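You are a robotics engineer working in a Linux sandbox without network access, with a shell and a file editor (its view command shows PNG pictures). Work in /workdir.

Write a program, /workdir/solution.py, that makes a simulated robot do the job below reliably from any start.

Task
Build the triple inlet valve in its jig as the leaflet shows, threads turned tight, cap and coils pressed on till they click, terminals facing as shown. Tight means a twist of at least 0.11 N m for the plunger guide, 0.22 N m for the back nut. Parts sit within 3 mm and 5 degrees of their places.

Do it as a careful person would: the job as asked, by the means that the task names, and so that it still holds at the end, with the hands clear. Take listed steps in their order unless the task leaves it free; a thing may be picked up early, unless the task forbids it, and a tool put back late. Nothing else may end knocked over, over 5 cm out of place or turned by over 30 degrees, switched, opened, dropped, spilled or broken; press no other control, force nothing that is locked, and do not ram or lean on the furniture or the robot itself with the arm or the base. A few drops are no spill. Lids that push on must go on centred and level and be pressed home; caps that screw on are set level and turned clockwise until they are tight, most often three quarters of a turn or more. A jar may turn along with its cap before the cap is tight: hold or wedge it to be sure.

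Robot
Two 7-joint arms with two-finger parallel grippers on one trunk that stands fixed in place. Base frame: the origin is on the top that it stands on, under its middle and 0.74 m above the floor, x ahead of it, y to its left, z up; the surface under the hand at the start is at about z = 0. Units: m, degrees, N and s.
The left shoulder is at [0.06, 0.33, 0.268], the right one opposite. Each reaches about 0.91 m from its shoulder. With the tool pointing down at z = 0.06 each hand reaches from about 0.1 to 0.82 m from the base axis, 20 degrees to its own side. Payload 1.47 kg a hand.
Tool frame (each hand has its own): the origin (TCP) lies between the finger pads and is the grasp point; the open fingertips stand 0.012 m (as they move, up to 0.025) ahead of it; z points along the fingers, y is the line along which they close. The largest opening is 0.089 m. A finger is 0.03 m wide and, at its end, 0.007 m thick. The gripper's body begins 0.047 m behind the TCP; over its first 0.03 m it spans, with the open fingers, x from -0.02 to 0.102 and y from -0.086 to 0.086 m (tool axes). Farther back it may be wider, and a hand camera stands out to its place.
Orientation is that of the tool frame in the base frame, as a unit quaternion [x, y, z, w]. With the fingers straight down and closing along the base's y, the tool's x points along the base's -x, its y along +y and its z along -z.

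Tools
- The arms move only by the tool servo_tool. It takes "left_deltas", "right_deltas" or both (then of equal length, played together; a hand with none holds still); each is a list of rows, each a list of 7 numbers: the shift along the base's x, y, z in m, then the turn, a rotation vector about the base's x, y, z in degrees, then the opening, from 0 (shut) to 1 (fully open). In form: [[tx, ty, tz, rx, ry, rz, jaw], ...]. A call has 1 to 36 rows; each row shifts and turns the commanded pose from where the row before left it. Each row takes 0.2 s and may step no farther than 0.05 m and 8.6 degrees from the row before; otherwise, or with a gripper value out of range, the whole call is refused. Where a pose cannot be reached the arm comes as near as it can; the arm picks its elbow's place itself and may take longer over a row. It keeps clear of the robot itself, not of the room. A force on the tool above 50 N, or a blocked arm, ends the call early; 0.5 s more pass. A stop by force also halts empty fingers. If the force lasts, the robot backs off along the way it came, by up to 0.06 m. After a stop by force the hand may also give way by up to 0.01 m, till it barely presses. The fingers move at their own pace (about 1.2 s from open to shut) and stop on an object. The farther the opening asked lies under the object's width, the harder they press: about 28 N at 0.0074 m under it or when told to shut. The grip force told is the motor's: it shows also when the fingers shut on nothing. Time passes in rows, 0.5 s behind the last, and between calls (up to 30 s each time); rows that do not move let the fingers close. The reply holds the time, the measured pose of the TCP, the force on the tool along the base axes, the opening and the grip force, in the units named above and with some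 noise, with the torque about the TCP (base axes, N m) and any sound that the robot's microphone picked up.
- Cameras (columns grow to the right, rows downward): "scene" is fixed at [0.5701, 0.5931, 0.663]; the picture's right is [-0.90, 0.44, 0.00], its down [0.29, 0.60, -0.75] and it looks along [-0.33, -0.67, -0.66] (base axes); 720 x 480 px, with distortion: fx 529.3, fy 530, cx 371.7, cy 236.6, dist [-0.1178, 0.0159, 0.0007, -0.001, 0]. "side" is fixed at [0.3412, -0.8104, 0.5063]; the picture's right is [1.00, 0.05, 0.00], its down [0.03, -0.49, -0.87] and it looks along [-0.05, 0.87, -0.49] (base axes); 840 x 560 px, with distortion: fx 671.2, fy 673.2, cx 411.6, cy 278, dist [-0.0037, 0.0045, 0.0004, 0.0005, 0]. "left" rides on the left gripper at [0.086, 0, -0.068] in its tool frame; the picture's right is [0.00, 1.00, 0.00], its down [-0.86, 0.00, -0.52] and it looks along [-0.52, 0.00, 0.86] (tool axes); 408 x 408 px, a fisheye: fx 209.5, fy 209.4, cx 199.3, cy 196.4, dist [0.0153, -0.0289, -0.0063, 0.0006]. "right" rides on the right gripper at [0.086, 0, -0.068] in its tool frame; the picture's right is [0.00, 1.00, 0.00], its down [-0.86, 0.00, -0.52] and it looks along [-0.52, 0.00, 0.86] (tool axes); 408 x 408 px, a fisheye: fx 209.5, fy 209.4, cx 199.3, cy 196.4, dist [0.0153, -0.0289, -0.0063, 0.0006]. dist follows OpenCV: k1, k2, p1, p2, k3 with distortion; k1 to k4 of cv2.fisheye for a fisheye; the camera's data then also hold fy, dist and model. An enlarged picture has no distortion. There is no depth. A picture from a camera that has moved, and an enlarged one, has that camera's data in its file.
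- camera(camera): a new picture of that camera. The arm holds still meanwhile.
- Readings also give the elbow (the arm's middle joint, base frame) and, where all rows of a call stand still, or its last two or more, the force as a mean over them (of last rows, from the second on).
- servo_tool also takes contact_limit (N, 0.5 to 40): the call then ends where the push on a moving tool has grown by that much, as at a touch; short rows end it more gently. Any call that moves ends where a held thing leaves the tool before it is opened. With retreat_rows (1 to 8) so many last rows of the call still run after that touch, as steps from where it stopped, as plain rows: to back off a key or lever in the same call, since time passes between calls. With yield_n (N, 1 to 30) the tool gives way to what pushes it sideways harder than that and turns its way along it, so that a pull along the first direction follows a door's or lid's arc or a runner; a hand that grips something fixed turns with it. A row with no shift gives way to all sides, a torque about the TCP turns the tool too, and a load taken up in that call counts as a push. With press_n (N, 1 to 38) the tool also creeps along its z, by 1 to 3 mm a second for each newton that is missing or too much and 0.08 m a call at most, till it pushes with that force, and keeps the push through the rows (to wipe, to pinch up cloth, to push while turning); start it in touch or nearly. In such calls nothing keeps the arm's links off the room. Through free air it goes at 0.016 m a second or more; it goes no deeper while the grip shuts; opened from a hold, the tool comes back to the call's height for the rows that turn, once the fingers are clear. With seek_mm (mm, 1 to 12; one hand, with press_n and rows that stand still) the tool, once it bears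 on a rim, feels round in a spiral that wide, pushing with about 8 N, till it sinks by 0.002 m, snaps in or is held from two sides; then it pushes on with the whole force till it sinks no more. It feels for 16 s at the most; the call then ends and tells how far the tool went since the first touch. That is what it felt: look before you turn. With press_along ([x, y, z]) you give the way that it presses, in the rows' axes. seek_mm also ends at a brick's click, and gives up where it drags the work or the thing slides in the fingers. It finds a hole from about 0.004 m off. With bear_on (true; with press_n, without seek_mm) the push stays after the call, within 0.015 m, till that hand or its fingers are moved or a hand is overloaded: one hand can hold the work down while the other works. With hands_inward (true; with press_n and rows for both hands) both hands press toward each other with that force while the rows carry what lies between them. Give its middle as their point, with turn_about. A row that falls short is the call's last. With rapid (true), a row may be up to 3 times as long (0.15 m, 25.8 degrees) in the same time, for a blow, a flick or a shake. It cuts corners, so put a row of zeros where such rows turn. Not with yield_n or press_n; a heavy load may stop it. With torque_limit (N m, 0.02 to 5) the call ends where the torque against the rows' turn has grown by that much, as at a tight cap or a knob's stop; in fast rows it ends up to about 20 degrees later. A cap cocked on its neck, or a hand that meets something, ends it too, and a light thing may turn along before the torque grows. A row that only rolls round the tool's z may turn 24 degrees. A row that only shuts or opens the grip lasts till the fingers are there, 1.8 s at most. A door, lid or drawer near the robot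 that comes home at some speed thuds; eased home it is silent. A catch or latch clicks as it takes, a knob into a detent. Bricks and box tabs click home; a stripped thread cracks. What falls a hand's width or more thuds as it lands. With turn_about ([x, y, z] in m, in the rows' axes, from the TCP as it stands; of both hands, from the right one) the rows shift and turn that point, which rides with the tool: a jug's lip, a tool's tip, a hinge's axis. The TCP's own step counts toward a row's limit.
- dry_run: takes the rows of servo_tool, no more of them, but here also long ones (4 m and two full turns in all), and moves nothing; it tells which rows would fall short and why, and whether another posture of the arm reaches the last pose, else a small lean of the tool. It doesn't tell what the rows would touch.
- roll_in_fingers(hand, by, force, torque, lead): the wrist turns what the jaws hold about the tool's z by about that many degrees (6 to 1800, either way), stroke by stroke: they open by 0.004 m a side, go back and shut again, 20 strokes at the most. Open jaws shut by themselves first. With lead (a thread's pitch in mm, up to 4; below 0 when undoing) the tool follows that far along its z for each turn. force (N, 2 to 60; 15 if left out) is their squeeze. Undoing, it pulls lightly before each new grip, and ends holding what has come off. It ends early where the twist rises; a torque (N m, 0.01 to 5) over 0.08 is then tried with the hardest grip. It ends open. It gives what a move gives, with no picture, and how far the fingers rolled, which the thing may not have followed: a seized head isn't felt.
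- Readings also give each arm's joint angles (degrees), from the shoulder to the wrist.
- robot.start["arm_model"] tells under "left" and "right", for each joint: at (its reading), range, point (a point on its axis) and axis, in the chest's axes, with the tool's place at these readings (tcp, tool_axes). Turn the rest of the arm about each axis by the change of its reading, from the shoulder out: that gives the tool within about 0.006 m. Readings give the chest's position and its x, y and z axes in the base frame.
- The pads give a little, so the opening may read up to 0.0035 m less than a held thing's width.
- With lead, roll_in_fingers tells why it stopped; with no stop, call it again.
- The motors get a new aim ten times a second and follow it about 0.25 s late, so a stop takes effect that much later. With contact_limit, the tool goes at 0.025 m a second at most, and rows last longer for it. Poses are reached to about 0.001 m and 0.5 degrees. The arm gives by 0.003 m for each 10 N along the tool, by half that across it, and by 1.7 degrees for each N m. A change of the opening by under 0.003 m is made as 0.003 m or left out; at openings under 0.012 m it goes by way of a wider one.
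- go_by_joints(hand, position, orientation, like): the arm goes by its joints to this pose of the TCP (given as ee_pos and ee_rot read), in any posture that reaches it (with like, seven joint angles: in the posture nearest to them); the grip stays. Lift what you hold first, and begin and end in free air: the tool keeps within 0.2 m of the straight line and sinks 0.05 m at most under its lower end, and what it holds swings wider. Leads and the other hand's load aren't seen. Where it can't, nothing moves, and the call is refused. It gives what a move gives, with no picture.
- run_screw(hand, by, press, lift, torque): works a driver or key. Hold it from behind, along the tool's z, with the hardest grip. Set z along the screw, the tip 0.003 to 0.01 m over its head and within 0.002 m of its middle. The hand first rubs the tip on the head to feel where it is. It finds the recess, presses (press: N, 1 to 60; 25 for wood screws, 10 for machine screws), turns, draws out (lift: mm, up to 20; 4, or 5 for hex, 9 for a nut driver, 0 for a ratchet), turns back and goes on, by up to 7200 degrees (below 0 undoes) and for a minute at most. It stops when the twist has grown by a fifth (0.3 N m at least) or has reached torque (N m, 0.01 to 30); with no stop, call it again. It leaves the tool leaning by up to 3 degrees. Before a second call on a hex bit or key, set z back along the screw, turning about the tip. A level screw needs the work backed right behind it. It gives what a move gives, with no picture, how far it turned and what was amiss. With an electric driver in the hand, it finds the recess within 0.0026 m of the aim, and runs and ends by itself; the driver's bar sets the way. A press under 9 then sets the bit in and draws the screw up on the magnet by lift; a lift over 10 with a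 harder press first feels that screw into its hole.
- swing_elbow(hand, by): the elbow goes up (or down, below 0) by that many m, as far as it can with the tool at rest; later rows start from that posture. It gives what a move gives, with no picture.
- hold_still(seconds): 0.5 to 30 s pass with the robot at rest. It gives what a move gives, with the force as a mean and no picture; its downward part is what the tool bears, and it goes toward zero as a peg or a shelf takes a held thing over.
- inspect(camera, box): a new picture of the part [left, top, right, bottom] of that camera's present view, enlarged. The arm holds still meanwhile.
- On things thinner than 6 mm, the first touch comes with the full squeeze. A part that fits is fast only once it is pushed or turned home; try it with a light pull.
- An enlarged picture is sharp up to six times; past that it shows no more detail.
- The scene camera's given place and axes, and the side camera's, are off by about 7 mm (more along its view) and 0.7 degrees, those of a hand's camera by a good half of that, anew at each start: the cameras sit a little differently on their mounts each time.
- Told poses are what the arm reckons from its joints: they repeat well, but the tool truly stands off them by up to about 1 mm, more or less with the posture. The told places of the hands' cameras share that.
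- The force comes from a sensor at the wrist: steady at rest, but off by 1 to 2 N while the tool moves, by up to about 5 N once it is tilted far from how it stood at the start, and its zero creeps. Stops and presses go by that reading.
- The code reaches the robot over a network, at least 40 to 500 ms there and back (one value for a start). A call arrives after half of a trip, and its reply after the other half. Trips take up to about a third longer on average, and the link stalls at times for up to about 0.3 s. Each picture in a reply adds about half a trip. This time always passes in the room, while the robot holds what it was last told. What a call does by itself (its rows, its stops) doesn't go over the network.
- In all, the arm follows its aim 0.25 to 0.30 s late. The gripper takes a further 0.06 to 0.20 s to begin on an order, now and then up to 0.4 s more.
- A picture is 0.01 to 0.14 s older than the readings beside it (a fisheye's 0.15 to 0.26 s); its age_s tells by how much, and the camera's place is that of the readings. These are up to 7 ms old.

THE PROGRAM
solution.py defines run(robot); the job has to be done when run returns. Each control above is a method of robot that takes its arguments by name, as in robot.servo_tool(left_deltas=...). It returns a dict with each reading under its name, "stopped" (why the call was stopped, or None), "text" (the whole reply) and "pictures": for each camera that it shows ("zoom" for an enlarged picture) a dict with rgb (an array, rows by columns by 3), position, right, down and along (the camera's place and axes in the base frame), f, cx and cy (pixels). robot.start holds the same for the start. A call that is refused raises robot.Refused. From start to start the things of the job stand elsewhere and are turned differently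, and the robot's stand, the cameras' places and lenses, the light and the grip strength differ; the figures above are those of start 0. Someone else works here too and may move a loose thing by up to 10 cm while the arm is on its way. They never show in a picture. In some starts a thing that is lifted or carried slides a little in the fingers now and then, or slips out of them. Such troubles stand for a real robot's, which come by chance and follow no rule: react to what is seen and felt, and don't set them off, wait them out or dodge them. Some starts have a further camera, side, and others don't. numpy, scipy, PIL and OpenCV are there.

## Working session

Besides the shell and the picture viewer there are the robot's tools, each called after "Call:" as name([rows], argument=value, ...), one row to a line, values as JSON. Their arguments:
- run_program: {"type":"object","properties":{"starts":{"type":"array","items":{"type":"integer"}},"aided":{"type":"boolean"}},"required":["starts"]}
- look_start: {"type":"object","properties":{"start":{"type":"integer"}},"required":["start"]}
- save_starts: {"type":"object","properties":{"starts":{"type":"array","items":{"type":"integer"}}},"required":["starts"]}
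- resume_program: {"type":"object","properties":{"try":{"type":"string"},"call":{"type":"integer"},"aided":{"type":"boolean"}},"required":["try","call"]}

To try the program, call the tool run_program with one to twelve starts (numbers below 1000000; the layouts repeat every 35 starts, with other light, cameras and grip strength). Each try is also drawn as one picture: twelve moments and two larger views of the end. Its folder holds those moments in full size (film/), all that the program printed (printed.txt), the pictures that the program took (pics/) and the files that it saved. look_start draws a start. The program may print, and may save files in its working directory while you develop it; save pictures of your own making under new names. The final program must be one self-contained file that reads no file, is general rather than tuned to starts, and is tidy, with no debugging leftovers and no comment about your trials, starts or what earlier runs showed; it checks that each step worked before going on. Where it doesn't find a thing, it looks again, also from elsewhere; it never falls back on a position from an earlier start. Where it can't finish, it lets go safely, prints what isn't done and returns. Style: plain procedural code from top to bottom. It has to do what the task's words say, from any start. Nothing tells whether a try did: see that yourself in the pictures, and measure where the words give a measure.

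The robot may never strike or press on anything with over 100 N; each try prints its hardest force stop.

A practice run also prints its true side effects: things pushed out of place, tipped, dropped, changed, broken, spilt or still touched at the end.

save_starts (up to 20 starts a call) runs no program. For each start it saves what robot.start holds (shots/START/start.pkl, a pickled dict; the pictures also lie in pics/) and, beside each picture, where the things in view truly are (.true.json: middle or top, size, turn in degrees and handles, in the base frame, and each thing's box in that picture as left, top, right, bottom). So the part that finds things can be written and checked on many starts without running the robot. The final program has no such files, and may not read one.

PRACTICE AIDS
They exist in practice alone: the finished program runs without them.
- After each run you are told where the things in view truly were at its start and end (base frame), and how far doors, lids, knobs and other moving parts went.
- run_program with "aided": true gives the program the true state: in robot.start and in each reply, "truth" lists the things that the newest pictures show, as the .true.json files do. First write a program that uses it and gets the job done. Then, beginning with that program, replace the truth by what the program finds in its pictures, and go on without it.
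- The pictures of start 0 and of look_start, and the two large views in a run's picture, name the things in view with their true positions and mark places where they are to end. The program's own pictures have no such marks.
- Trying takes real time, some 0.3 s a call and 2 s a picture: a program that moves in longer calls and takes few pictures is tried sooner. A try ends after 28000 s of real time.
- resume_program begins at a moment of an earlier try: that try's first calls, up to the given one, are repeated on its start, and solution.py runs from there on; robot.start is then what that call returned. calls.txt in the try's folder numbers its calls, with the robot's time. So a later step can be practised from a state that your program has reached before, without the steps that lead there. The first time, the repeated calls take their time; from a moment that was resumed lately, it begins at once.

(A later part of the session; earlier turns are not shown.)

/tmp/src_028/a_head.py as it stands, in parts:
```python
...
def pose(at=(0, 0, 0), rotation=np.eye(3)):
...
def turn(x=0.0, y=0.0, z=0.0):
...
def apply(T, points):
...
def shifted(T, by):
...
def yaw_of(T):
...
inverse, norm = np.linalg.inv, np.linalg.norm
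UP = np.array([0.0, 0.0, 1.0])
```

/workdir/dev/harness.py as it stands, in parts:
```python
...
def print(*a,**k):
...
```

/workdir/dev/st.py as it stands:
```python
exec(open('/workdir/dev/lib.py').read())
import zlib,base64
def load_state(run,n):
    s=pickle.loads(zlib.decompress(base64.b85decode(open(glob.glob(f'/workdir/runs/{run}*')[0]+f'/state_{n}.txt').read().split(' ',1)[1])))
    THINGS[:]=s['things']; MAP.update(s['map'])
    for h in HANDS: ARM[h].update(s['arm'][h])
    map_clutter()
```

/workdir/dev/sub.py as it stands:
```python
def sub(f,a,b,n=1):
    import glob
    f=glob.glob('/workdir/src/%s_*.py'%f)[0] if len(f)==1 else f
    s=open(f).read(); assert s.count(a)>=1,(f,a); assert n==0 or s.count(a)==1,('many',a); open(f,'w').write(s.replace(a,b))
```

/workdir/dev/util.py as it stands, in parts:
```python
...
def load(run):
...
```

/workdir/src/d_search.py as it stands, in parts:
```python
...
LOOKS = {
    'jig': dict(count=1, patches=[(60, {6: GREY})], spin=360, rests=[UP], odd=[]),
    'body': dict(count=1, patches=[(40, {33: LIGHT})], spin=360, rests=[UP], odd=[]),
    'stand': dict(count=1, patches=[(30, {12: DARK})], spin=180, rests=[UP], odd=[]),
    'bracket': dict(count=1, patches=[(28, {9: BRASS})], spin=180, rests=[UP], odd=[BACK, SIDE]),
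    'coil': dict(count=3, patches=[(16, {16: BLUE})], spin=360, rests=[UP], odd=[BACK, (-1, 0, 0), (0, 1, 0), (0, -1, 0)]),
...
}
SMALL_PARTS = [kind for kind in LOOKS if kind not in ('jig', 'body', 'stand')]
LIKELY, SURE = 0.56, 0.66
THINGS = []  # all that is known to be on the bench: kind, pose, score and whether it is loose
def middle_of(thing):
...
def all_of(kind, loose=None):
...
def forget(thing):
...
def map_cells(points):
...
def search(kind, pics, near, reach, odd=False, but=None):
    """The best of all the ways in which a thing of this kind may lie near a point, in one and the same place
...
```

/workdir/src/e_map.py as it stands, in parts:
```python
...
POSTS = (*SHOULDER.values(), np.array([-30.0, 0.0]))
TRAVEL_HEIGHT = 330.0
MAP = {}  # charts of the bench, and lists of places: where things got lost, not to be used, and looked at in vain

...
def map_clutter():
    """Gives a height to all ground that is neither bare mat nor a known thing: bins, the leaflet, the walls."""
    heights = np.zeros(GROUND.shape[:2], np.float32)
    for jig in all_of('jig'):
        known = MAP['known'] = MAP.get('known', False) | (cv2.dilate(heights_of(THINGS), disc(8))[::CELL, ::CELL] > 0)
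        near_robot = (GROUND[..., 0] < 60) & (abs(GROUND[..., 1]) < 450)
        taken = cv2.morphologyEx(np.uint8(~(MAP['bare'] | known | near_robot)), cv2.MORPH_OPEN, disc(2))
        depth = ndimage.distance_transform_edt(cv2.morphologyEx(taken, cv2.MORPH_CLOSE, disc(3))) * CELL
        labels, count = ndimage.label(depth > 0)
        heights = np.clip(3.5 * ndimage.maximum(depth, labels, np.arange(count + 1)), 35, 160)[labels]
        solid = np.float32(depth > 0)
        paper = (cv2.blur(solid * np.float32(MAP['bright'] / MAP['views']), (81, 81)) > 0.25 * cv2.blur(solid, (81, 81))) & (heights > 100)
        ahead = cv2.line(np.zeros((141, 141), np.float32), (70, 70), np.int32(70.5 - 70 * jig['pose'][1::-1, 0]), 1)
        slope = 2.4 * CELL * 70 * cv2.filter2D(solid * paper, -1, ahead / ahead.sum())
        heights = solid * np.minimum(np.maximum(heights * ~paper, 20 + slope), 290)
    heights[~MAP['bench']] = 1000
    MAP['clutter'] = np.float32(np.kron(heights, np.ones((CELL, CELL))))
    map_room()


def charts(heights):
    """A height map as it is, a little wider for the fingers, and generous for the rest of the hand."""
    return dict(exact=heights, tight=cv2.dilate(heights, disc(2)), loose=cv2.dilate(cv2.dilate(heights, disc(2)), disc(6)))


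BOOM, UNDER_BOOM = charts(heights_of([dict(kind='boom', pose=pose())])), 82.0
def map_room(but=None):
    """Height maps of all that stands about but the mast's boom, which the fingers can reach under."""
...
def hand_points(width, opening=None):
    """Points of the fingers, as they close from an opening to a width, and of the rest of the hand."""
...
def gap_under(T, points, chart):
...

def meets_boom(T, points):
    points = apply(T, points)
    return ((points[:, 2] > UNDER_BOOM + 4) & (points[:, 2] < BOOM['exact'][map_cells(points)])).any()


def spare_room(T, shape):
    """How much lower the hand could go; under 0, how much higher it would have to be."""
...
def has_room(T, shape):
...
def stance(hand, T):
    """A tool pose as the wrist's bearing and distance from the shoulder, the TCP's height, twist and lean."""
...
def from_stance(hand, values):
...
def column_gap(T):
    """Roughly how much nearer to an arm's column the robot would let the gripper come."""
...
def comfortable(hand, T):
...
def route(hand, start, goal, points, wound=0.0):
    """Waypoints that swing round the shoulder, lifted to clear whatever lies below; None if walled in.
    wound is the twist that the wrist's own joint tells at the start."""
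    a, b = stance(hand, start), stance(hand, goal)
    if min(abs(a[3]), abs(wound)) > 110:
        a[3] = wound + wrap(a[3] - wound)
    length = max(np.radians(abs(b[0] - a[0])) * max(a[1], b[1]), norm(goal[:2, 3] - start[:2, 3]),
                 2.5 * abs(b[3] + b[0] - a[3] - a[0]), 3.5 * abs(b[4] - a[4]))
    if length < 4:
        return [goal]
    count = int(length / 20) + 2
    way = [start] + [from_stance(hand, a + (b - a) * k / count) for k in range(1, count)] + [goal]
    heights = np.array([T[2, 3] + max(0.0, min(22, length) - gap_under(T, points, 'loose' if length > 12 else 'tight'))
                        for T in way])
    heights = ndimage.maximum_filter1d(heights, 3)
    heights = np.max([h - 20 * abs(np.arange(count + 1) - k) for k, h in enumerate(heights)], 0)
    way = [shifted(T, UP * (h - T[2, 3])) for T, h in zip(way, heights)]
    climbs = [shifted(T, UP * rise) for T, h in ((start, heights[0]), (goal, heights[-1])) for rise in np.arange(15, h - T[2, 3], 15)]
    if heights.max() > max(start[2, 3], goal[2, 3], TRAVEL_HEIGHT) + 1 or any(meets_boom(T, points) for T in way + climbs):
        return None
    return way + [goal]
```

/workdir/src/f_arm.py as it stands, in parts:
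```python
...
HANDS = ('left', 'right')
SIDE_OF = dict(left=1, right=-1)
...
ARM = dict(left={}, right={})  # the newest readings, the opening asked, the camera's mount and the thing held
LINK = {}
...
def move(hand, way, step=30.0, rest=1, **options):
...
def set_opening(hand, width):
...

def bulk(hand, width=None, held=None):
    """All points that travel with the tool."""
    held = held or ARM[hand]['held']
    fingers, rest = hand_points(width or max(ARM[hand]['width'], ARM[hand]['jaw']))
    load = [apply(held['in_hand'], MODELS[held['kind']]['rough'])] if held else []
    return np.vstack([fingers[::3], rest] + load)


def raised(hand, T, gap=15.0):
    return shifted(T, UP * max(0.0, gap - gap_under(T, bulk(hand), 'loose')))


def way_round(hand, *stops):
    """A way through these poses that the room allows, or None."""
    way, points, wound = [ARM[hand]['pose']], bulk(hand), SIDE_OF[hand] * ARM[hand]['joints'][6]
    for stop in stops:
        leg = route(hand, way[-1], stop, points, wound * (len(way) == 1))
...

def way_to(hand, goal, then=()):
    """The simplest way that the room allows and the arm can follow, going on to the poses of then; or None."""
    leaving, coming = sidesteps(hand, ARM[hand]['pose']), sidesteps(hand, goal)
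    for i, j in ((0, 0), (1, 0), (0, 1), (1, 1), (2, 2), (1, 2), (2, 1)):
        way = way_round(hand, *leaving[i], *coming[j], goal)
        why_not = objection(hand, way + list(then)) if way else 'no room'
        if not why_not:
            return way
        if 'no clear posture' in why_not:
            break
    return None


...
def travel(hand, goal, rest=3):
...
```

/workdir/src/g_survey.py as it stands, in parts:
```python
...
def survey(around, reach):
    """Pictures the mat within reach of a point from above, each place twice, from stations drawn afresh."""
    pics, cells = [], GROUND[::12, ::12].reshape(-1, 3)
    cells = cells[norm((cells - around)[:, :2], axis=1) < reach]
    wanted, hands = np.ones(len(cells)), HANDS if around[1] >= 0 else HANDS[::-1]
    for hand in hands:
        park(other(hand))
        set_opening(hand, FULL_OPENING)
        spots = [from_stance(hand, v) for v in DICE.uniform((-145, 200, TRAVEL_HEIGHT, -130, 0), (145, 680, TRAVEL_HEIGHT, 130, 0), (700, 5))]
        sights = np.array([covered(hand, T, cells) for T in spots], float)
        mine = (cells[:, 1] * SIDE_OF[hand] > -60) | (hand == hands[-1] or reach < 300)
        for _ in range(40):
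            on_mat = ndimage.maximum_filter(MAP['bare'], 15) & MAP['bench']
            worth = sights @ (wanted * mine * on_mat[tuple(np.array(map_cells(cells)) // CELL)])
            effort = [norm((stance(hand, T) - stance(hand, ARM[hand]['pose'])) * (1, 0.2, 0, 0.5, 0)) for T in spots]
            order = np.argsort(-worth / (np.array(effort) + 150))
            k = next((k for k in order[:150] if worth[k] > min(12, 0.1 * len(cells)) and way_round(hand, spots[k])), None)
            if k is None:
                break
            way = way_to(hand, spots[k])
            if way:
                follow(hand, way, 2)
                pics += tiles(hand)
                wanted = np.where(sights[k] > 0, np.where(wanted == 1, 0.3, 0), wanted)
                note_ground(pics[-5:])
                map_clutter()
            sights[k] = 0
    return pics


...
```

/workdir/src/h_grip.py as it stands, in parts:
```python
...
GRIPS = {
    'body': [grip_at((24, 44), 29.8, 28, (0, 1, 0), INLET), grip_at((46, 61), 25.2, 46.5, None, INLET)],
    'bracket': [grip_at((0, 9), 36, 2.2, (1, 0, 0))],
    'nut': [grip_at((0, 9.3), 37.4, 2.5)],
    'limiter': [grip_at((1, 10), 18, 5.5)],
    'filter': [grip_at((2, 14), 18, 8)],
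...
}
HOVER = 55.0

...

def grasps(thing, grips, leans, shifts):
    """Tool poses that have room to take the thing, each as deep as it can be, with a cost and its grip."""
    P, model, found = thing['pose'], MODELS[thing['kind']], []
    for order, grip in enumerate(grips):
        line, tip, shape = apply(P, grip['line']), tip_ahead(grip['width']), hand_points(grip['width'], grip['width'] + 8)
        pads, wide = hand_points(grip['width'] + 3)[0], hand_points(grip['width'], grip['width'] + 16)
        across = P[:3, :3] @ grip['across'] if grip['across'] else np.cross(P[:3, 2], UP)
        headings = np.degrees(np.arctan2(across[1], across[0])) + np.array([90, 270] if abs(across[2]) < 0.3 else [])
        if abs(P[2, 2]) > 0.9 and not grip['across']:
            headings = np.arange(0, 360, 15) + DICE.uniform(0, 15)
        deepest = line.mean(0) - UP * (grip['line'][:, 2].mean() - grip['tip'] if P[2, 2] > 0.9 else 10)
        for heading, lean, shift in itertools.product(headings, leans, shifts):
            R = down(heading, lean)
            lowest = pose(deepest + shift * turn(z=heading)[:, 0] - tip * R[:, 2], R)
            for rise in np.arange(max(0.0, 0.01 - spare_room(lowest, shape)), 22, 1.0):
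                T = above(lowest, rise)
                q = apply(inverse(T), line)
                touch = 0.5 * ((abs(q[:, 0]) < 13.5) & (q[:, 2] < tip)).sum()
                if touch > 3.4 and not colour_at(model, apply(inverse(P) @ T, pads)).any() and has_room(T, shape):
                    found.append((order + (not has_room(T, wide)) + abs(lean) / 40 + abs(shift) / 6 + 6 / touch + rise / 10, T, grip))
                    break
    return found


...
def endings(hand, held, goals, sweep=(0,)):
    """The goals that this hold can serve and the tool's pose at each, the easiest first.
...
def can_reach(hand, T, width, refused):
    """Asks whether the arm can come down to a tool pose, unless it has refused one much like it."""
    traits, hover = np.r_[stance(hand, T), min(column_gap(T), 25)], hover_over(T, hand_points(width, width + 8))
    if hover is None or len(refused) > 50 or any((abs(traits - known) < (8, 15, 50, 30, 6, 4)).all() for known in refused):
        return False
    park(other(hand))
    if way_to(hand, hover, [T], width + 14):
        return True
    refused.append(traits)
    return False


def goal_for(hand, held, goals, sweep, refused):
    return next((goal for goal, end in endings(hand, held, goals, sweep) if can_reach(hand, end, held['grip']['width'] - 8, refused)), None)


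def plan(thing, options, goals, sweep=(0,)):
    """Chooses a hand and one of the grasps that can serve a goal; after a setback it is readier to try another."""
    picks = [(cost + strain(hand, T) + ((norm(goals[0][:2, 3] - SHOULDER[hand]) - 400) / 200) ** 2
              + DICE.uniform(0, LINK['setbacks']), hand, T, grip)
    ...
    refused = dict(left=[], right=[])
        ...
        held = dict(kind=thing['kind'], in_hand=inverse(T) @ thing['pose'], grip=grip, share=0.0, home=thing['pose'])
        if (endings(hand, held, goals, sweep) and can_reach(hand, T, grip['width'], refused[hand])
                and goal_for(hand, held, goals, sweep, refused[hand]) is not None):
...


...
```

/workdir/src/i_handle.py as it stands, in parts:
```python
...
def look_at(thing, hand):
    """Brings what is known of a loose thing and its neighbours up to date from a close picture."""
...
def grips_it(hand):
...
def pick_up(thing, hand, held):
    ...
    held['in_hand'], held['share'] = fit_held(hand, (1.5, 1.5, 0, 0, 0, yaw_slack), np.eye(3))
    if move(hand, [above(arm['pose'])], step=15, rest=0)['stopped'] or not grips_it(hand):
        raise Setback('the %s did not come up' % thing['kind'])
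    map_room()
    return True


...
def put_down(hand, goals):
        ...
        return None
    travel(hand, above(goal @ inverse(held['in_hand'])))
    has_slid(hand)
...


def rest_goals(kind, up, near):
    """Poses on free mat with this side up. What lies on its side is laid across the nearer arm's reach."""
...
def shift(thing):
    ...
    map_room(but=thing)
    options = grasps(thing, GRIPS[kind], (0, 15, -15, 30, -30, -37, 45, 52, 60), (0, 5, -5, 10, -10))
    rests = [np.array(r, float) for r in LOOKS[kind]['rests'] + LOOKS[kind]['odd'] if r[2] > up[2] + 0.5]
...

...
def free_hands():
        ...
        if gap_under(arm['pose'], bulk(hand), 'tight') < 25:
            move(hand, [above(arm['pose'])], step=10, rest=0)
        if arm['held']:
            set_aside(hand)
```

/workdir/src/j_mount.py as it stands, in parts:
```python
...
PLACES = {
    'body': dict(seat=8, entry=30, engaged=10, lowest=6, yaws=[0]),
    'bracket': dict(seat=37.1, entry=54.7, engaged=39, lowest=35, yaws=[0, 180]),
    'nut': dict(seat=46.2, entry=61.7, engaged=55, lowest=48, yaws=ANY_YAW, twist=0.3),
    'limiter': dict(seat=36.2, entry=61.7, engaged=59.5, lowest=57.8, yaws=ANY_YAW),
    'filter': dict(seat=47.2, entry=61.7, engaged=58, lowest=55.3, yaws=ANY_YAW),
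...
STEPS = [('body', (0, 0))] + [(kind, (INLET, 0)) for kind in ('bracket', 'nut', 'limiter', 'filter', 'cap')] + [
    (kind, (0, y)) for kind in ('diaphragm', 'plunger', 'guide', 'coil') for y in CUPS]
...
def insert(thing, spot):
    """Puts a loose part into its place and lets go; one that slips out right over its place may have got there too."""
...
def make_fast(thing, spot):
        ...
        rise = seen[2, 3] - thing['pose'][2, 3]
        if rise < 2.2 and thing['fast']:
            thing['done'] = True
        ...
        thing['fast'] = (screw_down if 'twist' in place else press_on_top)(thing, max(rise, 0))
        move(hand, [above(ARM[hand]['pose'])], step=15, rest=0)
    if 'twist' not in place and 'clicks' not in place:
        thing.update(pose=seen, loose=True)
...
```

```bash
cd /workdir; cp -r src /tmp/src_029; cat > /tmp/ed8.py <<'EOF'
exec(open('/workdir/dev/sub.py').read())
sub('e', '''def meets_boom(T, points):
    points = apply(T, points)
    return ((points[:, 2] > UNDER_BOOM + 4) & (points[:, 2] < BOOM['exact'][map_cells(points)])).any()
''', '''def meets_boom(T, points, chart):
    points = apply(T, points)
    return ((points[:, 2] > UNDER_BOOM + 4 * (chart == 'exact')) & (points[:, 2] < BOOM[chart][map_cells(points)])).any()


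def above(T, height=HOVER):
    return shifted(T, height * UP)


def hover_over(T, width):
    """The pose straight over T that the hand comes from and goes back to, lower than usual if the boom is in the way."""
    fingers, rest = hand_points(width)
    for height in np.arange(5, HOVER + 1, 5):
        if meets_boom(above(T, height), fingers, 'tight') or meets_boom(above(T, height), rest, 'loose'):
            return above(T, height - 5)
    return above(T)
''')
sub('e', "TRAVEL_HEIGHT = 330.0\n", "TRAVEL_HEIGHT, HOVER = 330.0, 55.0\n")
sub('e', "any(meets_boom(T, points) for T in way + climbs)", "any(meets_boom(T, points, 'exact') for T in way + climbs)")
s=open('/workdir/src/h_grip.py').read()
a=s.index('HOVER = 55.0'); b=s.index('def grasps(')
open('/workdir/src/h_grip.py','w').write(s[:a]+'\n\n'+s[b:])
sub('f', '''def bulk(hand, width=None, held=None):
    """All points that travel with the tool."""
    held = held or ARM[hand]['held']
''', '''def bulk(hand, width=None):
    """All points that travel with the tool, with the fingers as they are or this far apart."""
    held = ARM[hand]['held']
''')
sub('f', '''def raised(hand, T, gap=15.0):
    return shifted(T, UP * max(0.0, gap - gap_under(T, bulk(hand), 'loose')))


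def way_round(hand, *stops):
    """A way through these poses that the room allows, or None."""
    way, points, wound = [ARM[hand]['pose']], bulk(hand), SIDE_OF[hand] * ARM[hand]['joints'][6]
''', '''def raised(hand, T):
    return above(T, max(0.0, 15 - gap_under(T, bulk(hand), 'loose')))


def draw_up(hand):
    return move(hand, [hover_over(ARM[hand]['pose'], ARM[hand]['width'])], step=15, rest=0)


def way_round(hand, stops, width=None):
    """A way through these poses that the room allows, or None."""
    way, points, wound = [ARM[hand]['pose']], bulk(hand, width), SIDE_OF[hand] * ARM[hand]['joints'][6]
''')
sub('f', "def way_to(hand, goal, then=()):", "def way_to(hand, goal, then=(), width=None):")
sub('f', "way = way_round(hand, *leaving[i], *coming[j], goal)", "way = way_round(hand, leaving[i] + coming[j] + [goal], width)")
sub('g', "way_round(hand, spots[k])", "way_round(hand, [spots[k]])")
sub('h', '''    """Asks whether the arm can come down to a tool pose, unless it has refused one much like it."""
    traits, hover = np.r_[stance(hand, T), min(column_gap(T), 25)], hover_over(T, hand_points(width, width + 8))
    if hover is None or len(refused) > 50 or any(''', '''    """Asks whether the arm can come down to a tool pose with this opening, unless it has refused one much like it."""
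    traits, hover = np.r_[stance(hand, T), min(column_gap(T), 25)], hover_over(T, width)
    if hover[2, 3] < T[2, 3] + 29 or len(refused) > 50 or any(''')
sub('h', "way_to(hand, hover, [T], width + 14)", "way_to(hand, hover, [T], width)")
sub('h', "can_reach(hand, end, held['grip']['width'] - 8, refused)", "can_reach(hand, end, held['grip']['width'], refused)")
sub('h', "can_reach(hand, T, grip['width'], refused[hand])", "can_reach(hand, T, grip['width'] + 8, refused[hand])")
sub('i', '''    map_room()
    set_opening(hand, max(grip['width'] + 25, 55))
    travel(hand, raised(hand, above(planned @ inverse(held['in_hand']))))
    look_at(thing, hand)
''', '''    map_room()
    set_opening(hand, grip['width'] + 8)
    travel(hand, hover_over(planned @ inverse(held['in_hand']), arm['jaw']), rest=1)
    set_opening(hand, next((width for width in np.linspace(max(grip['width'] + 25, 55), arm['jaw'], 4)
                            if has_room(arm['pose'], hand_points(arm['jaw'], width))), arm['jaw']))
    look_at(thing, hand)
''')
sub('i', "if move(hand, [above(arm['pose'])], step=15, rest=0)['stopped'] or not grips_it(hand):", "if draw_up(hand)['stopped'] or not grips_it(hand):")
sub('i', '''    move(hand, [above(arm['pose'])], step=15, rest=0)
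    map_room()
    return thing''', '''    draw_up(hand)
    map_room()
    return thing''')
sub('i', "travel(hand, above(goal @ inverse(held['in_hand'])))", "travel(hand, hover_over(goal @ inverse(held['in_hand']), held['grip']['width']))")
sub('i', "            move(hand, [above(arm['pose'])], step=10, rest=0)\n", "            draw_up(hand)\n")
sub('i', "(0, 5, -5, 10, -10))", "(0, 4, -4, 8, -8, 12, -12, 16, -16))")
sub('j', "        move(hand, [above(ARM[hand]['pose'])], step=15, rest=0)\n", "        draw_up(hand)\n")
sub('j', "if rise < 2.2 and thing['fast']:", "if rise < (4.5 if kind == 'plunger' else 2.2) and thing['fast']:")
sub('d', "SMALL_PARTS = [kind for kind in LOOKS if kind not in ('jig', 'body', 'stand')]\n", "")
EOF
python3 /tmp/ed8.py; grep -n "SMALL_PARTS" -r src dev/*.py | head; cat dev/lib.py; cat dev/harness.py; ls dev
```

```text
import sys,glob,pickle,time; sys.path.insert(0,'/workdir/dev')
from util import tile,load
for _f in sorted(glob.glob('/workdir/src/[a-z]_*.py')): exec(compile(open(_f).read(),_f,'exec'))
def topic(z,c=None):
    A=np.column_stack([z['right'],z['down'],z['along']]).astype(float); u,_,vt=np.linalg.svd(A); E=pose(np.array(z['position'])*1000,u@vt)
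    if c is not None: E=E@pose(c[:3]*1000,turn(*np.degrees(c[3:])))
    return dict(rgb=z['rgb'],eye=E,f=z['f'],centre=np.array([z['cx'],z['cy']]))
def overlay(pic,items,s=2,gamma=0.7,crop=None):
    im=cv2.resize((255*(pic['rgb']/255.)**gamma).astype(np.uint8),None,fx=s,fy=s,interpolation=cv2.INTER_CUBIC); allp=[]
    for it in items:
        model,T=it[:2]; model=MODELS[model] if isinstance(model,str) else model
        _,px,_=seen_edges(model,T,pic,it[2] if len(it)>2 else ()); allp.append(px)
        for p in px:
            if abs(p).max()<5000: cv2.circle(im,tuple(np.int32(np.round(((p+.5)*s-.5)*8))),6,(255,0,255),-1,cv2.LINE_AA,3)
    if crop and allp:
        p=np.vstack(allp)*s; c=(p.min(0)+p.max(0))/2; h=int((p.max(0)-p.min(0)).max()/2*crop)+4
        im=cv2.getRectSubPix(im,(2*h,2*h),tuple(map(float,c)))
    return im


import pickle, zlib, base64, time
DEV = dict(stop=99, state=None, calls=0, n=0, t=0)
_log = open('log.txt', 'w')
def dlog(*a):
    _print(*a, file=_log, flush=True)
class Proxy:
    def __init__(self, robot):
        self.r, self.start, self.Refused = robot, robot.start, robot.Refused
    def __getattr__(self, name):
        def call(**kw):
            DEV['calls'] += 1
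            try:
                rep = getattr(self.r, name)(**kw)
            except self.Refused as e:
                dlog(DEV['calls'], name, 'REFUSED', e); raise
            DEV['t'] = rep.get('time', DEV['t'])
            hand = kw.get('hand') or ('left' if 'left_deltas' in kw else 'right')
            opts = {k: v for k, v in kw.items() if 'deltas' not in k and k != 'box'}
            if name == 'dry_run':
                dlog(DEV['calls'], name, hand, rep['text'].replace(' hand would fall short','')[:250].replace('\n', ' '))
            elif name != 'inspect':
                extra = [l for l in rep['text'].split('\n') if not l.startswith(('left_', 'right_', 'chest', 'time', 'left joints', 'right joints'))]
                dlog(DEV['calls'], 't%.0f' % DEV['t'], name[:5], hand[0], len(kw.get(hand + '_deltas', [])), ' '.join('%s=%s'%(k[:5],v) for k,v in opts.items() if k not in ('hand','press_along')), '[%.1f %.1f %.1f]'%tuple(np.array(rep[hand + '_ee_pos']) * 1000), 'F %.0f %.0f %.1f'%tuple(rep[hand + '_contact_force']), 'w%.1f g%.0f' % (rep[hand + '_gripper_width'] * 1000, rep[hand + '_gripper_force']), 'j %.0f %.0f %.0f' % tuple(rep[hand + '_joint angles'][4:]), ' '.join(extra).replace('the force on the tool changed by as much as was asked','TOUCH').split('; the commanded')[0][:200], 'HEARD %r' % rep['heard'] if 'heard' in rep else '')
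            return rep
        return call
_connect,_take_step,_find_things,_run,_sight_seat,_lower_onto,_has_slid,_locate,_print=connect,take_step,find_things,run,sight_seat,lower_onto,has_slid,locate,print
ALL=list(STEPS)
def print(*a,**k):
    dlog('PRINT','c%d'%DEV['calls'],*a); DEV['last']=a
def connect(robot):
    robot = Proxy(robot)
    if not DEV['state']:
        return _connect(robot)
    s = pickle.loads(zlib.decompress(base64.b85decode(DEV['state'])))
    LINK.update(robot=robot,clicked=False,setbacks=0); THINGS[:] = s['things']; MAP.update(s['map']); DEV['calls'] = s['calls']
    for h in HANDS: ARM[h].update(s['arm'][h])
    for t in THINGS: t.setdefault('done',True)
    map_clutter(); STEPS[:]=ALL[s['n']:DEV['stop']]
def run(robot):
    STEPS[:]=ALL[:DEV['stop']]
    try: _run(robot)
    except Exception:
        import traceback; tb=traceback.format_exc(); dlog(tb); print('CRASH',' '.join(tb.split('\n')[-5:])[-330:])
    _print(*DEV['last'])
    import resource; dlog('END t%.0f cpu %.0f mem %.0f'%(DEV['t'],time.process_time(),resource.getrusage(0).ru_maxrss/1000))
def take_step(kind,spot):
    n=ALL.index((kind,spot))
    if ARM['left']['calibrated'] and DEV.get('saved')!=n: dev_state(n); DEV['saved']=n
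    _take_step(kind,spot)
def find_things(pics,kinds,odd=False):
    _find_things(pics,kinds,odd)
    if kinds!=['jig','body']: dev_survey(pics,kinds)
def locate(*a,**k):
    r=_locate(*a,**k); DEV.setdefault('scores',[]).append(r[0])
    if 'call' in a[1] and a[1]['suits']==('small',): dlog('   locate',a[0],'%.2f'%r[0])
    return r
def sight_seat(thing,*a):
    DEV['scores']=[]
    try: r=_sight_seat(thing,*a)
    except Setback: dlog('SEAT',thing['kind'],'x rise none score %.2f'%max(DEV['scores']+[0])); raise
    dlog('SEAT',thing['kind'],thing['hand'],'rise %.1f%s%s score %.2f'%(r[2,3]-thing['pose'][2,3],'/%.0fdeg'%wrap(yaw_of(r)-yaw_of(thing['pose'])) if thing['kind'] in('coil','bracket') else '','!'*(len(DEV['scores'])//4-1),max(DEV['scores']))); return r
def lower_onto(hand,base,*a):
    h=ARM[hand]['held']; _lower_onto(hand,base,*a); dlog('LOWER',h['kind'][:4].ljust(4,'s'),hand,'foot %.1f'%(inverse(base['pose'])@ARM[hand]['pose']@h['in_hand'])[2,3])
def has_slid(hand):
    b=ARM[hand]['held']['in_hand']; r=_has_slid(hand)
    if r: n=ARM[hand]['held']['in_hand']; m=MODELS[ARM[hand]['held']['kind']]['middle']; dlog('SLID',ARM[hand]['held']['kind'],(apply(n,m)-apply(b,m)).round(1),turn_of(n@inverse(b)).round(1))
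    return r
_plan=plan
def plan(thing,options,goals,sweep=(0,)):
    t0=time.process_time(); r=_plan(thing,options,goals,sweep)
    if r[0]: dlog('PLAN',thing['kind'],middle_of(thing).round(),'up %.2f'%thing['pose'][2,2],r[0],'w',r[1]['grip']['width'],stance(r[0],thing['pose']@inverse(r[1]['in_hand'])).round(),'gap %.0f'%column_gap(thing['pose']@inverse(r[1]['in_hand'])),'-> up %.2f'%goals[0][2,2],'cpu %.1f'%(time.process_time()-t0))
    elif options: dlog('PLAN',thing['kind'],'none of',len(options),'x',len(goals),'cpu %.1f'%(time.process_time()-t0))
    return r
def dev_state(n):
    arm = {h: dict(a, lens={k: v for k, v in a['lens'].items() if k != 'rgb'}) for h, a in ARM.items()}
    m = {k: MAP[k] for k in ('bare', 'known', 'bench', 'robot', 'lost', 'taken', 'empty')}; m['views'] = np.ones_like(MAP['views']); m['bright'] = np.round(MAP['bright'] / MAP['views'] * 3) / 3
    open('state_%d.txt' % n, 'w').write('%d %s' % (DEV['calls'], base64.b85encode(zlib.compress(pickle.dumps(dict(things=THINGS, map=m, arm=arm, n=n, calls=DEV['calls'])))).decode()))
    dlog('=== step', n, ALL[n], 'call', DEV['calls'], 'cpu %.0f' % time.process_time())
def _slim(p):
    return {k: v for k, v in p.items() if k in ('rgb', 'f', 'centre', 'hand', 'tool', 'eye', 'width', 'suits')}
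def dev_survey(pics,kinds):
    DEV['n']+=1
    pickle.dump(dict(pics=[_slim(p) for p in pics], things=THINGS, map={k: MAP[k] for k in ('bare', 'bench')}), open('survey%s.pkl'%(DEV['n'] if DEV['n']>1 else ''), 'wb'))
    cv2.imwrite('map.png', cv2.applyColorMap(np.uint8(np.minimum(MAP['tight'], 300) ** .6 * 8.3)[::-1, ::-1], cv2.COLORMAP_TURBO))
    dlog('survey', len(pics), [(t['kind'], round(float(t['score']), 2), middle_of(t)[:2].round().tolist()) for t in THINGS[3:]])
    print('survey %d pics' % len(pics), kinds if len(kinds)<9 else '', 'missing', missing())
_fit, _close_up = fit, close_up
def close_up(*a, **k):
    pic = _close_up(*a, **k); pic['call'] = DEV['calls']
    pickle.dump(_slim(pic), open('cu_%04d.pkl' % DEV['calls'], 'wb'))
    return pic
def fit(model, T, pics, slack, blockers=None, axes=np.eye(3), start=1.5):
    r = _fit(model, T, pics, slack, blockers, axes, start)
    kind = [k for k, m in MODELS.items() if m is model][0]
    if 'call' in pics[0] and pics[0]['suits']==('small',):
        d = apply(r[0], model['middle']) - apply(T, model['middle'])
        dlog('   fit', pics[0]['call'], kind, 'share %.2f' % r[1], 'moved', (d @ pics[0]['tool'][:3, :3]).round(2), (turn_of(r[0] @ inverse(T)) @ pics[0]['tool'][:3, :3]).round(1), r[0][:3, 3].round(1))
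        pickle.dump((pics[0]['call'], kind, r[0], r[1], [([k for k, m in MODELS.items() if m is b][0], P) for b, P in (blockers[0] if blockers else [])]), open('fits.pkl', 'ab'))
    return r
a.png
absent.py
b.png
base.py
build.sh
cal0.py
cal1.py
cal_left0.npy
cal_right0.npy
e1.py
e2.py
e3.py
e4.py
e5.py
e6.py
fits.py
harness.py
lib.py
mk.py
mos.py
pl2.py
pl3.py
plset.py
polar.py
prof.py
q.py
rect.py
refine.py
rep.sh
sheet.py
show.sh
spot.py
st.py
sub.py
t1.py
t2.py
t3.py
t4.py
t5.py
test_find.py
topview.py
truth.py
util.py
x1.py
```

```bash
cd /workdir; cat > dev/tp.py <<'EOF'
# offline plan test: tp.py RUN STEP kind [x y]
exec(open('/workdir/dev/st.py').read())
def objection(hand,way): return ''
def park(hand): pass
LINK.update(setbacks=0)
def test(run,step,kinds):
    load_state(run,step)
    if not all_of('boom'): THINGS.insert(1,dict(kind='boom',pose=pose(),score=1.0,loose=False))
    for h in HANDS:
        ARM[h]['pose']=from_stance(h,(SIDE_OF[h]*45,280,330,-SIDE_OF[h]*45,0)); ARM[h]['joints']=[0]*7; ARM[h]['held']=None
    for thing in [t for t in THINGS if t['kind'] in kinds and t['loose']]:
        t0=time.time(); kind=thing['kind']; map_room(but=thing)
        base=all_of('jig' if kind=='body' else 'body')[0]
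        print(run,kind,middle_of(thing).round(),'up %.2f'%thing['pose'][2,2],end=' ')
        if thing['pose'][2,2]>0.98:
            place=PLACES[kind]; spot=[s for k,s in STEPS if k==kind][-1]
            bp=base['pose'] if not base['loose'] or kind=='body' else all_of('jig')[0]['pose']@pose((0,0,8))
            goals=[bp@pose((*spot,max(place['seat'],place['lowest'])),turn(z=yaw)) for yaw in place['yaws']]
            options=grasps(thing,GRIPS[kind][:1],[0],[0,5,-5])
            hand,held=plan(thing,options,goals,range(-60,61,30) if 'twist' in place else (0,))
            if hand: print('direct',hand,'%.1fs'%(time.time()-t0)); continue
        up=thing['pose'][2,:3]
        options=grasps(thing,GRIPS[kind],SHIFT_LEANS,SHIFT_SHIFTS)
        rests=[np.array(r,float) for r in LOOKS[kind]['rests']+LOOKS[kind]['odd'] if r[2]>up[2]+0.5]
        for rest in sorted(rests,key=lambda r:-r[2])+[up]:
            goals=rest_goals(kind,rest,middle_of(thing))
            hand,held=plan(thing,options if goals else [],goals)
            if hand:
                T=thing['pose']@inverse(held['in_hand']); e=endings(hand,held,goals)[0][1]
                print('shift',len(options),'rest',rest.round(1),hand,'w',held['grip']['width'],'stance',stance(hand,T).round(),'hover',round(hover_over(T,held['grip']['width']+8)[2,3]-T[2,3]),'->',stance(hand,e).round(),'%.1fs'%(time.time()-t0)); break
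        else: print('NONE',len(options),'%.1fs'%(time.time()-t0))
import re
m=re.search(r"GRIPS\[kind\], (\(.*?\)), (\(.*?\))\)",open('/workdir/src/i_handle.py').read()); SHIFT_LEANS,SHIFT_SHIFTS=eval(m[1]),eval(m[2])
if __name__=='__main__':
    for a in sys.argv[1:]:
        r,s,k=a.split(':'); test(r,int(s),k.split(','))
EOF
ls runs | tail -20; ls runs/028_start11/state*; python3 dev/tp.py 028_start30:9:plunger,guide 028_start1:17:coil 026_start17:5:cap
```

```text
020_start17
020_start9
021_start0
022_start0
023_start0
024_start0
025_start0
026_start11
026_start12
026_start17
026_start33
026_start9
027_start17
028_start1
028_start11
028_start22
028_start30
028_start33
028_start8
029_start0
runs/028_start11/state_1.txt
runs/028_start11/state_10.txt
runs/028_start11/state_2.txt
runs/028_start11/state_3.txt
runs/028_start11/state_4.txt
runs/028_start11/state_5.txt
runs/028_start11/state_6.txt
runs/028_start11/state_7.txt
runs/028_start11/state_8.txt
runs/028_start11/state_9.txt
028_start30 guide [192. 407.  15.] up 0.00 shift 267 rest [0. 0. 1.] left w 12.9 stance [  8. 270.  30. -25. -30.] hover 55 -> [ -25.  343.   45. -104.   60.] 0.5s
028_start30 guide [444. 288.  15.] up 0.00 shift 212 rest [1. 0. 0.] left w 12.9 stance [ -5. 391.  30.  64.  -0.] hover 55 -> [-13. 386.  30.  61.   0.] 1.5s
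028_start30 guide [135.  73.  15.] up 0.00 shift 216 rest [0. 0. 1.] left w 12.9 stance [-44. 275.  30.  72. -30.] hover 55 -> [-24. 284.  45. -90.  60.] 0.4s
028_start30 plunger [231. 285.  15.] up 1.00 direct left 0.1s
028_start30 plunger [210. 220.  15.] up 1.00 direct left 0.1s
028_start30 plunger [308. 202.   4.] up 0.00 shift 43 rest [1. 0. 0.] left w 8 stance [-14. 242.  29. -66.  15.] hover 55 -> [-59. 461.  29. -13.  15.] 0.9s
028_start1 coil [99. -8. 13.] up 1.00 shift 57 rest [0. 0. 1.] left w 41.5 stance [-55. 188.  28. -56.  45.] hover 30 -> [-31. 230.  28. -74.  45.] 1.3s
026_start17 cap [-72. -32.   9.] up 1.00 shift 6 rest [0. 0. 1.] left w 31 stance [-111.  525.   29.   -3.  -30.] hover 30 -> [-49. 339.  29.  63. -30.] 0.6s
```

```bash
cd /workdir; cat > dev/q.py <<'EOF'
__name__='x'
exec(open('/workdir/dev/tp.py').read())
test('028_start30',9,[])
thing=[t for t in all_of('plunger') if t['pose'][2,2]<0.5][0]
map_room(but=thing)
options=grasps(thing,GRIPS['plunger'],SHIFT_LEANS,SHIFT_SHIFTS)
goals=rest_goals('plunger',UP,middle_of(thing))
print(len(goals), np.unique(np.array([g[:3,3] for g in goals]).round(),axis=0))
for cost,T,grip in options:
    held=dict(kind='plunger',in_hand=inverse(T)@thing['pose'],grip=grip)
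    ends=[g@inverse(held['in_hand']) for g in goals]
    sh=hand_points(12,12)
    print('%.1f'%cost,stance('left',T).round(),apply(inverse(thing['pose']),T[:3,3]).round(1),'comf',[comfortable(h,T) for h in HANDS],'end lean %.0f z %.0f'%(stance('left',ends[0])[4],ends[0][2,3]),'%.2f'%ends[0][2,2],'room %.1f'%max(spare_room(E,sh) for E in ends),'fing %.1f'%max(gap_under(E,sh[0],'tight') for E in ends),[len(endings(h,held,goals)) for h in HANDS]) if abs(stance('left',T)[4])>20 else 0
EOF
python3 dev/q.py
```

```text
108 [[ 228.   12.    0.]
 [ 316. -136.    0.]
 [ 400.  212.    0.]
 [ 432. -256.    0.]
 [ 432.  396.    0.]
 [ 492.  204.    0.]]
3.7 [  0. 224.  30. -80.  30.] [25.6  0.   2.3] comf [np.True_, np.True_] end lean 120 z 2 0.50 room -192.1 fing -19.1 [0, 0]
4.4 [ -1. 225.  30. -79.  30.] [25.6  0.   6.3] comf [np.True_, np.True_] end lean 120 z 6 0.50 room -188.1 fing -15.1 [0, 0]
5.1 [ -2. 226.  30. -78.  30.] [25.6  0.  10.3] comf [np.True_, np.True_] end lean 120 z 10 0.50 room -184.1 fing -11.1 [0, 0]
5.7 [ -2. 227.  30. -77.  30.] [25.6  0.  14.3] comf [np.True_, np.True_] end lean 120 z 14 0.50 room -180.1 fing -7.1 [0, 0]
5.7 [ 15. 221.  29. -94.  45.] [24.5  0.  -2.9] comf [np.True_, np.False_] end lean 135 z -3 0.71 room -252.7 fing -25.1 [0, 0]
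5.2 [ 14. 221.  28. -93.  45.] [24.4  0.   1.1] comf [np.True_, np.False_] end lean 135 z 1 0.71 room -248.7 fing -21.1 [0, 0]
5.9 [ 13. 221.  28. -92.  45.] [24.4  0.   5.1] comf [np.True_, np.False_] end lean 135 z 5 0.71 room -244.7 fing -17.1 [0, 0]
6.6 [ 12. 221.  28. -91.  45.] [24.4  0.   9.1] comf [np.True_, np.True_] end lean 135 z 9 0.71 room -240.7 fing -13.1 [0, 0]
5.4 [ 19. 223.  27. -99.  52.] [23.3  0.  -0.9] comf [np.True_, np.False_] end lean 142 z -1 0.79 room -271.2 fing -23.0 [0, 0]
6.1 [ 18. 223.  27. -98.  52.] [23.3  0.   3.1] comf [np.True_, np.False_] end lean 142 z 3 0.79 room -267.2 fing -19.0 [0, 0]
6.8 [ 17. 222.  27. -97.  52.] [23.3  0.   7.1] comf [np.True_, np.False_] end lean 142 z 7 0.79 room -263.2 fing -15.0 [0, 0]
3.7 [-43. 369.  30. 143.  30.] [25.6  0.  19.2] comf [np.True_, np.True_] end lean -60 z 19 -0.50 room -50.8 fing -5.5 [0, 0]
4.4 [-42. 366.  30. 143.  30.] [25.6  0.  15.2] comf [np.True_, np.True_] end lean -60 z 15 -0.50 room -54.8 fing -9.5 [0, 0]
5.7 [-42. 363.  31. 142.  30.] [26.6  0.  11.2] comf [np.True_, np.True_] end lean -60 z 11 -0.50 room -58.8 fing -13.5 [0, 0]
3.7 [  0. 224.  30. 100. -30.] [25.6  0.   2.3] comf [np.True_, np.True_] end lean -120 z 2 0.50 room -192.1 fing -19.1 [0, 0]
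4.4 [ -1. 225.  30. 101. -30.] [25.6  0.   6.3] comf [np.True_, np.True_] end lean -120 z 6 0.50 room -188.1 fing -15.1 [0, 0]
5.1 [ -2. 226.  30. 102. -30.] [25.6  0.  10.3] comf [np.True_, np.True_] end lean -120 z 10 0.50 room -184.1 fing -11.1 [0, 0]
5.7 [ -2. 227.  30. 103. -30.] [25.6  0.  14.3] comf [np.True_, np.True_] end lean -120 z 14 0.50 room -180.1 fing -7.1 [0, 0]
```

```bash
cd /workdir; python3 - <<'EOF'
s=open('dev/tp.py').read()
s=s.replace("""    for thing in [t for t in THINGS if t['kind'] in kinds and t['loose']]:
        t0""","""    todo=[t for t in THINGS if t['kind'] in kinds and t['loose']]
    while todo:
        thing=todo.pop(0); thing['n']=thing.get('n',0)+1
        t0""")
s=s.replace("""'%.1fs'%(time.time()-t0)); break
""","""'%.1fs'%(time.time()-t0))
                if rest is up: MAP['taken'].append(middle_of(thing))
                thing['pose']=endings(hand,held,goals)[0][0]
                if thing['n']<5: todo.insert(0,thing)
                break
""")
s=s.replace("""            if hand: print('direct',hand,'%.1fs'%(time.time()-t0)); continue""","""            if hand: print('direct',hand,'%.1fs'%(time.time()-t0)); forget(thing); continue""")
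open('dev/tp.py','w').write(s)
EOF
python3 dev/tp.py 028_start30:9:plunger,guide 028_start11:10:plunger,guide 028_start1:17:coil 026_start17:5:cap
```

```text
028_start30 guide [192. 407.  15.] up 0.00 shift 267 rest [0. 0. 1.] left w 12.9 stance [  8. 270.  30. -25. -30.] hover 55 -> [ -25.  343.   45. -104.   60.] 0.5s
028_start30 guide [228.  12.  24.] up 1.00 direct left 0.2s
028_start30 guide [444. 288.  15.] up 0.00 shift 212 rest [1. 0. 0.] left w 12.9 stance [ -5. 391.  30.  64.  -0.] hover 55 -> [-13. 385.  30.  65.   0.] 1.6s
028_start30 guide [428. 236.  15.] up 0.00 shift 237 rest [0. 0. 1.] left w 12.9 stance [  2. 455.  30.  50. -30.] hover 55 -> [-24. 307.  45. -96.  60.] 0.4s
028_start30 guide [228.  12.  23.] up 1.00 direct left 0.2s
028_start30 guide [135.  73.  15.] up 0.00 shift 216 rest [0. 0. 1.] left w 12.9 stance [-44. 275.  30.  72. -30.] hover 55 -> [ -25.  339.   45. -103.   60.] 0.4s
028_start30 guide [228.  12.  24.] up 1.00 direct left 0.2s
028_start30 plunger [231. 285.  15.] up 1.00 direct left 0.1s
028_start30 plunger [210. 220.  15.] up 1.00 direct left 0.1s
028_start30 plunger [308. 202.   4.] up 0.00 shift 43 rest [1. 0. 0.] left w 8 stance [-14. 242.  29. -66.  15.] hover 55 -> [-51. 340.  29. -80.  15.] 0.9s
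028_start30 plunger [228.  12.   4.] up 0.00 shift 80 rest [0. 0. 1.] left w 8 stance [-86. 475.  27. 135.  52.] hover 55 -> [-87. 408.  30. -62. -38.] 1.4s
028_start30 plunger [228.  12.  15.] up 1.00 direct left 0.1s
028_start11 guide [231. 325.  15.] up 0.00 shift 254 rest [0. 0. 1.] left w 12.9 stance [-31. 263.  30. -36. -30.] hover 55 -> [ -27.  303.   45. -107.   60.] 0.5s
028_start11 guide [176.  32.  24.] up 1.00 direct right 0.2s
028_start11 guide [178. 410.  15.] up 0.00 shift 266 rest [0. 0. 1.] left w 12.9 stance [ 90. 201.  29.  44. -37.] hover 55 -> [-29. 247.  47. -91.  53.] 0.6s
028_start11 guide [176.  32.  24.] up 1.00 direct right 0.2s
028_start11 guide [501. 260.  15.] up 0.00 shift 82 rest [0. 0. 1.] left w 12.9 stance [-22. 266.  29.  30.  45.] hover 55 -> [ 14. 330.  50.  91. -45.] 0.4s
028_start11 guide [428. 236.  24.] up 1.00 direct left 0.1s
028_start11 plunger [165. 310.  15.] up 1.00 shift 550 rest [0. 0. 1.] left w 8 stance [ -8. 240.  32.   2. -30.] hover 55 -> [-45. 317.  32.  79. -30.] 0.8s
028_start11 plunger [176.  32.  15.] up 1.00 direct right 0.1s
028_start11 plunger [ 90. -28.  15.] up 1.00 shift 345 rest [0. 0. 1.] left w 8 stance [-77. 403.  36.  46. -15.] hover 55 -> [-62. 397.  36.  71. -15.] 0.8s
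028_start11 plunger [176. -32.  15.] up 1.00 direct left 0.1s
028_start1 coil [99. -8. 13.] up 1.00 shift 57 rest [0. 0. 1.] left w 41.5 stance [-55. 188.  28. -56.  45.] hover 30 -> [-30. 255.  28. -83.  45.] 1.3s
028_start1 coil [208.  20.  13.] up 1.00 direct left 0.1s
026_start17 cap [-72. -32.   9.] up 1.00 NONE 8 0.8s
```

```bash
cd /workdir; cat > dev/q.py <<'EOF'
__name__='x'
exec(open('/workdir/dev/tp.py').read())
test('026_start17',5,[])
thing=all_of('cap')[0]
print([(t['kind'],middle_of(t).round()) for t in THINGS if norm(middle_of(t)-middle_of(thing))<200])
map_room(but=thing)
seen=set()
for k in range(6):
  for cost,T,grip in grasps(thing,GRIPS['cap'],(0,15,-15,30,-30,-37,-45,45,52,60),SHIFT_SHIFTS):
    key=(round(yaw_of(T)),round(stance('left',T)[4]))
    if key not in seen:
      seen.add(key); print(key,'%.1f'%cost,'hover',round(hover_over(T,39)[2,3]-T[2,3]),[(bool(comfortable(h,T)),stance(h,T)[[0,1,3]].round().tolist(), bool(way_to(h,hover_over(T,39),[T],39))) for h in HANDS])
EOF
python3 dev/q.py | sort | head -40; python3 - <<'EOF'
import json,glob
for s in range(35):
    seen={}
    for f in glob.glob(f'/workdir/shots/{s}/pics/*.true.json'):
        d=json.load(open(f))
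        d=d if isinstance(d,list) else d.get('things',d)
        for t in d:
            p=t.get('middle') or t.get('top')
            seen[t['name']]=p
    near=[(n,round(p[0]*1000),round(p[1]*1000)) for n,p in seen.items() if p and p[0]<0.11 and abs(p[1])<0.12]
    if near: print(s,near)
EOF
```

```text
(-100, -30) 4.7 hover 45 [(True, [-107.0, 524.0, 7.0], False), (True, [134.0, 225.0, 125.0], False)]
(-103, -30) 3.7 hover 45 [(True, [-108.0, 525.0, 5.0], False), (True, [135.0, 230.0, 122.0], False)]
(-106, -30) 3.4 hover 30 [(True, [-109.0, 521.0, 3.0], False), (True, [135.0, 238.0, 119.0], False)]
(-112, -30) 3.3 hover 20 [(True, [-111.0, 521.0, -2.0], False), (True, [137.0, 252.0, 111.0], False)]
(-114, -30) 3.7 hover 30 [(True, [-111.0, 525.0, -3.0], True), (True, [138.0, 254.0, 108.0], False)]
(-114, -37) 3.8 hover 25 [(True, [-111.0, 544.0, -3.0], False), (True, [142.0, 248.0, 104.0], False)]
(-115, -30) 3.7 hover 30 [(True, [-111.0, 525.0, -4.0], True), (True, [138.0, 258.0, 106.0], False)]
(-115, -37) 3.8 hover 20 [(True, [-112.0, 544.0, -4.0], False), (True, [142.0, 253.0, 102.0], False)]
(-118, -37) 2.0 hover 25 [(True, [-112.0, 543.0, -5.0], False), (True, [143.0, 260.0, 99.0], False)]
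(-121, -37) 3.2 hover 30 [(True, [-113.0, 546.0, -7.0], True), (True, [144.0, 267.0, 95.0], False)]
(-97, -30) 4.7 hover 45 [(True, [-107.0, 523.0, 9.0], False), (True, [133.0, 219.0, 129.0], False)]
(-99, -30) 4.7 hover 45 [(True, [-107.0, 523.0, 8.0], False), (True, [134.0, 221.0, 127.0], False)]
(35, 60) 5.2 hover 20 [(True, [-123.0, 584.0, 158.0], True), (False, [152.0, 360.0, -117.0], False)]
(36, 60) 5.2 hover 20 [(True, [-122.0, 586.0, 159.0], True), (False, [152.0, 354.0, -116.0], False)]
(38, 60) 5.2 hover 20 [(True, [-122.0, 588.0, 160.0], True), (False, [153.0, 350.0, -115.0], False)]
(44, 60) 5.2 hover 25 [(False, [-120.0, 596.0, 164.0], True), (False, [154.0, 326.0, -110.0], False)]
(47, 60) 5.2 hover 25 [(False, [-118.0, 599.0, 166.0], True), (False, [155.0, 315.0, -108.0], False)]
(50, 60) 5.2 hover 25 [(False, [-118.0, 601.0, 167.0], True), (False, [156.0, 306.0, -106.0], False)]
(51, 60) 5.2 hover 30 [(False, [-117.0, 603.0, 168.0], False), (False, [156.0, 299.0, -104.0], False)]
(53, 60) 5.2 hover 30 [(False, [-116.0, 604.0, 169.0], False), (False, [156.0, 294.0, -103.0], False)]
(59, 60) 5.2 hover 30 [(False, [-114.0, 608.0, 173.0], True), (False, [157.0, 269.0, -98.0], False)]
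(62, 60) 4.7 hover 30 [(False, [-113.0, 609.0, 175.0], False), (False, [157.0, 257.0, -95.0], False)]
[('mast', array([ 0.,  0., 44.])), ('coil', array([  23., -101.,   13.])), ('coil', array([ -86., -140.,   13.])), ('cap', array([-72., -32.,   9.]))]
```

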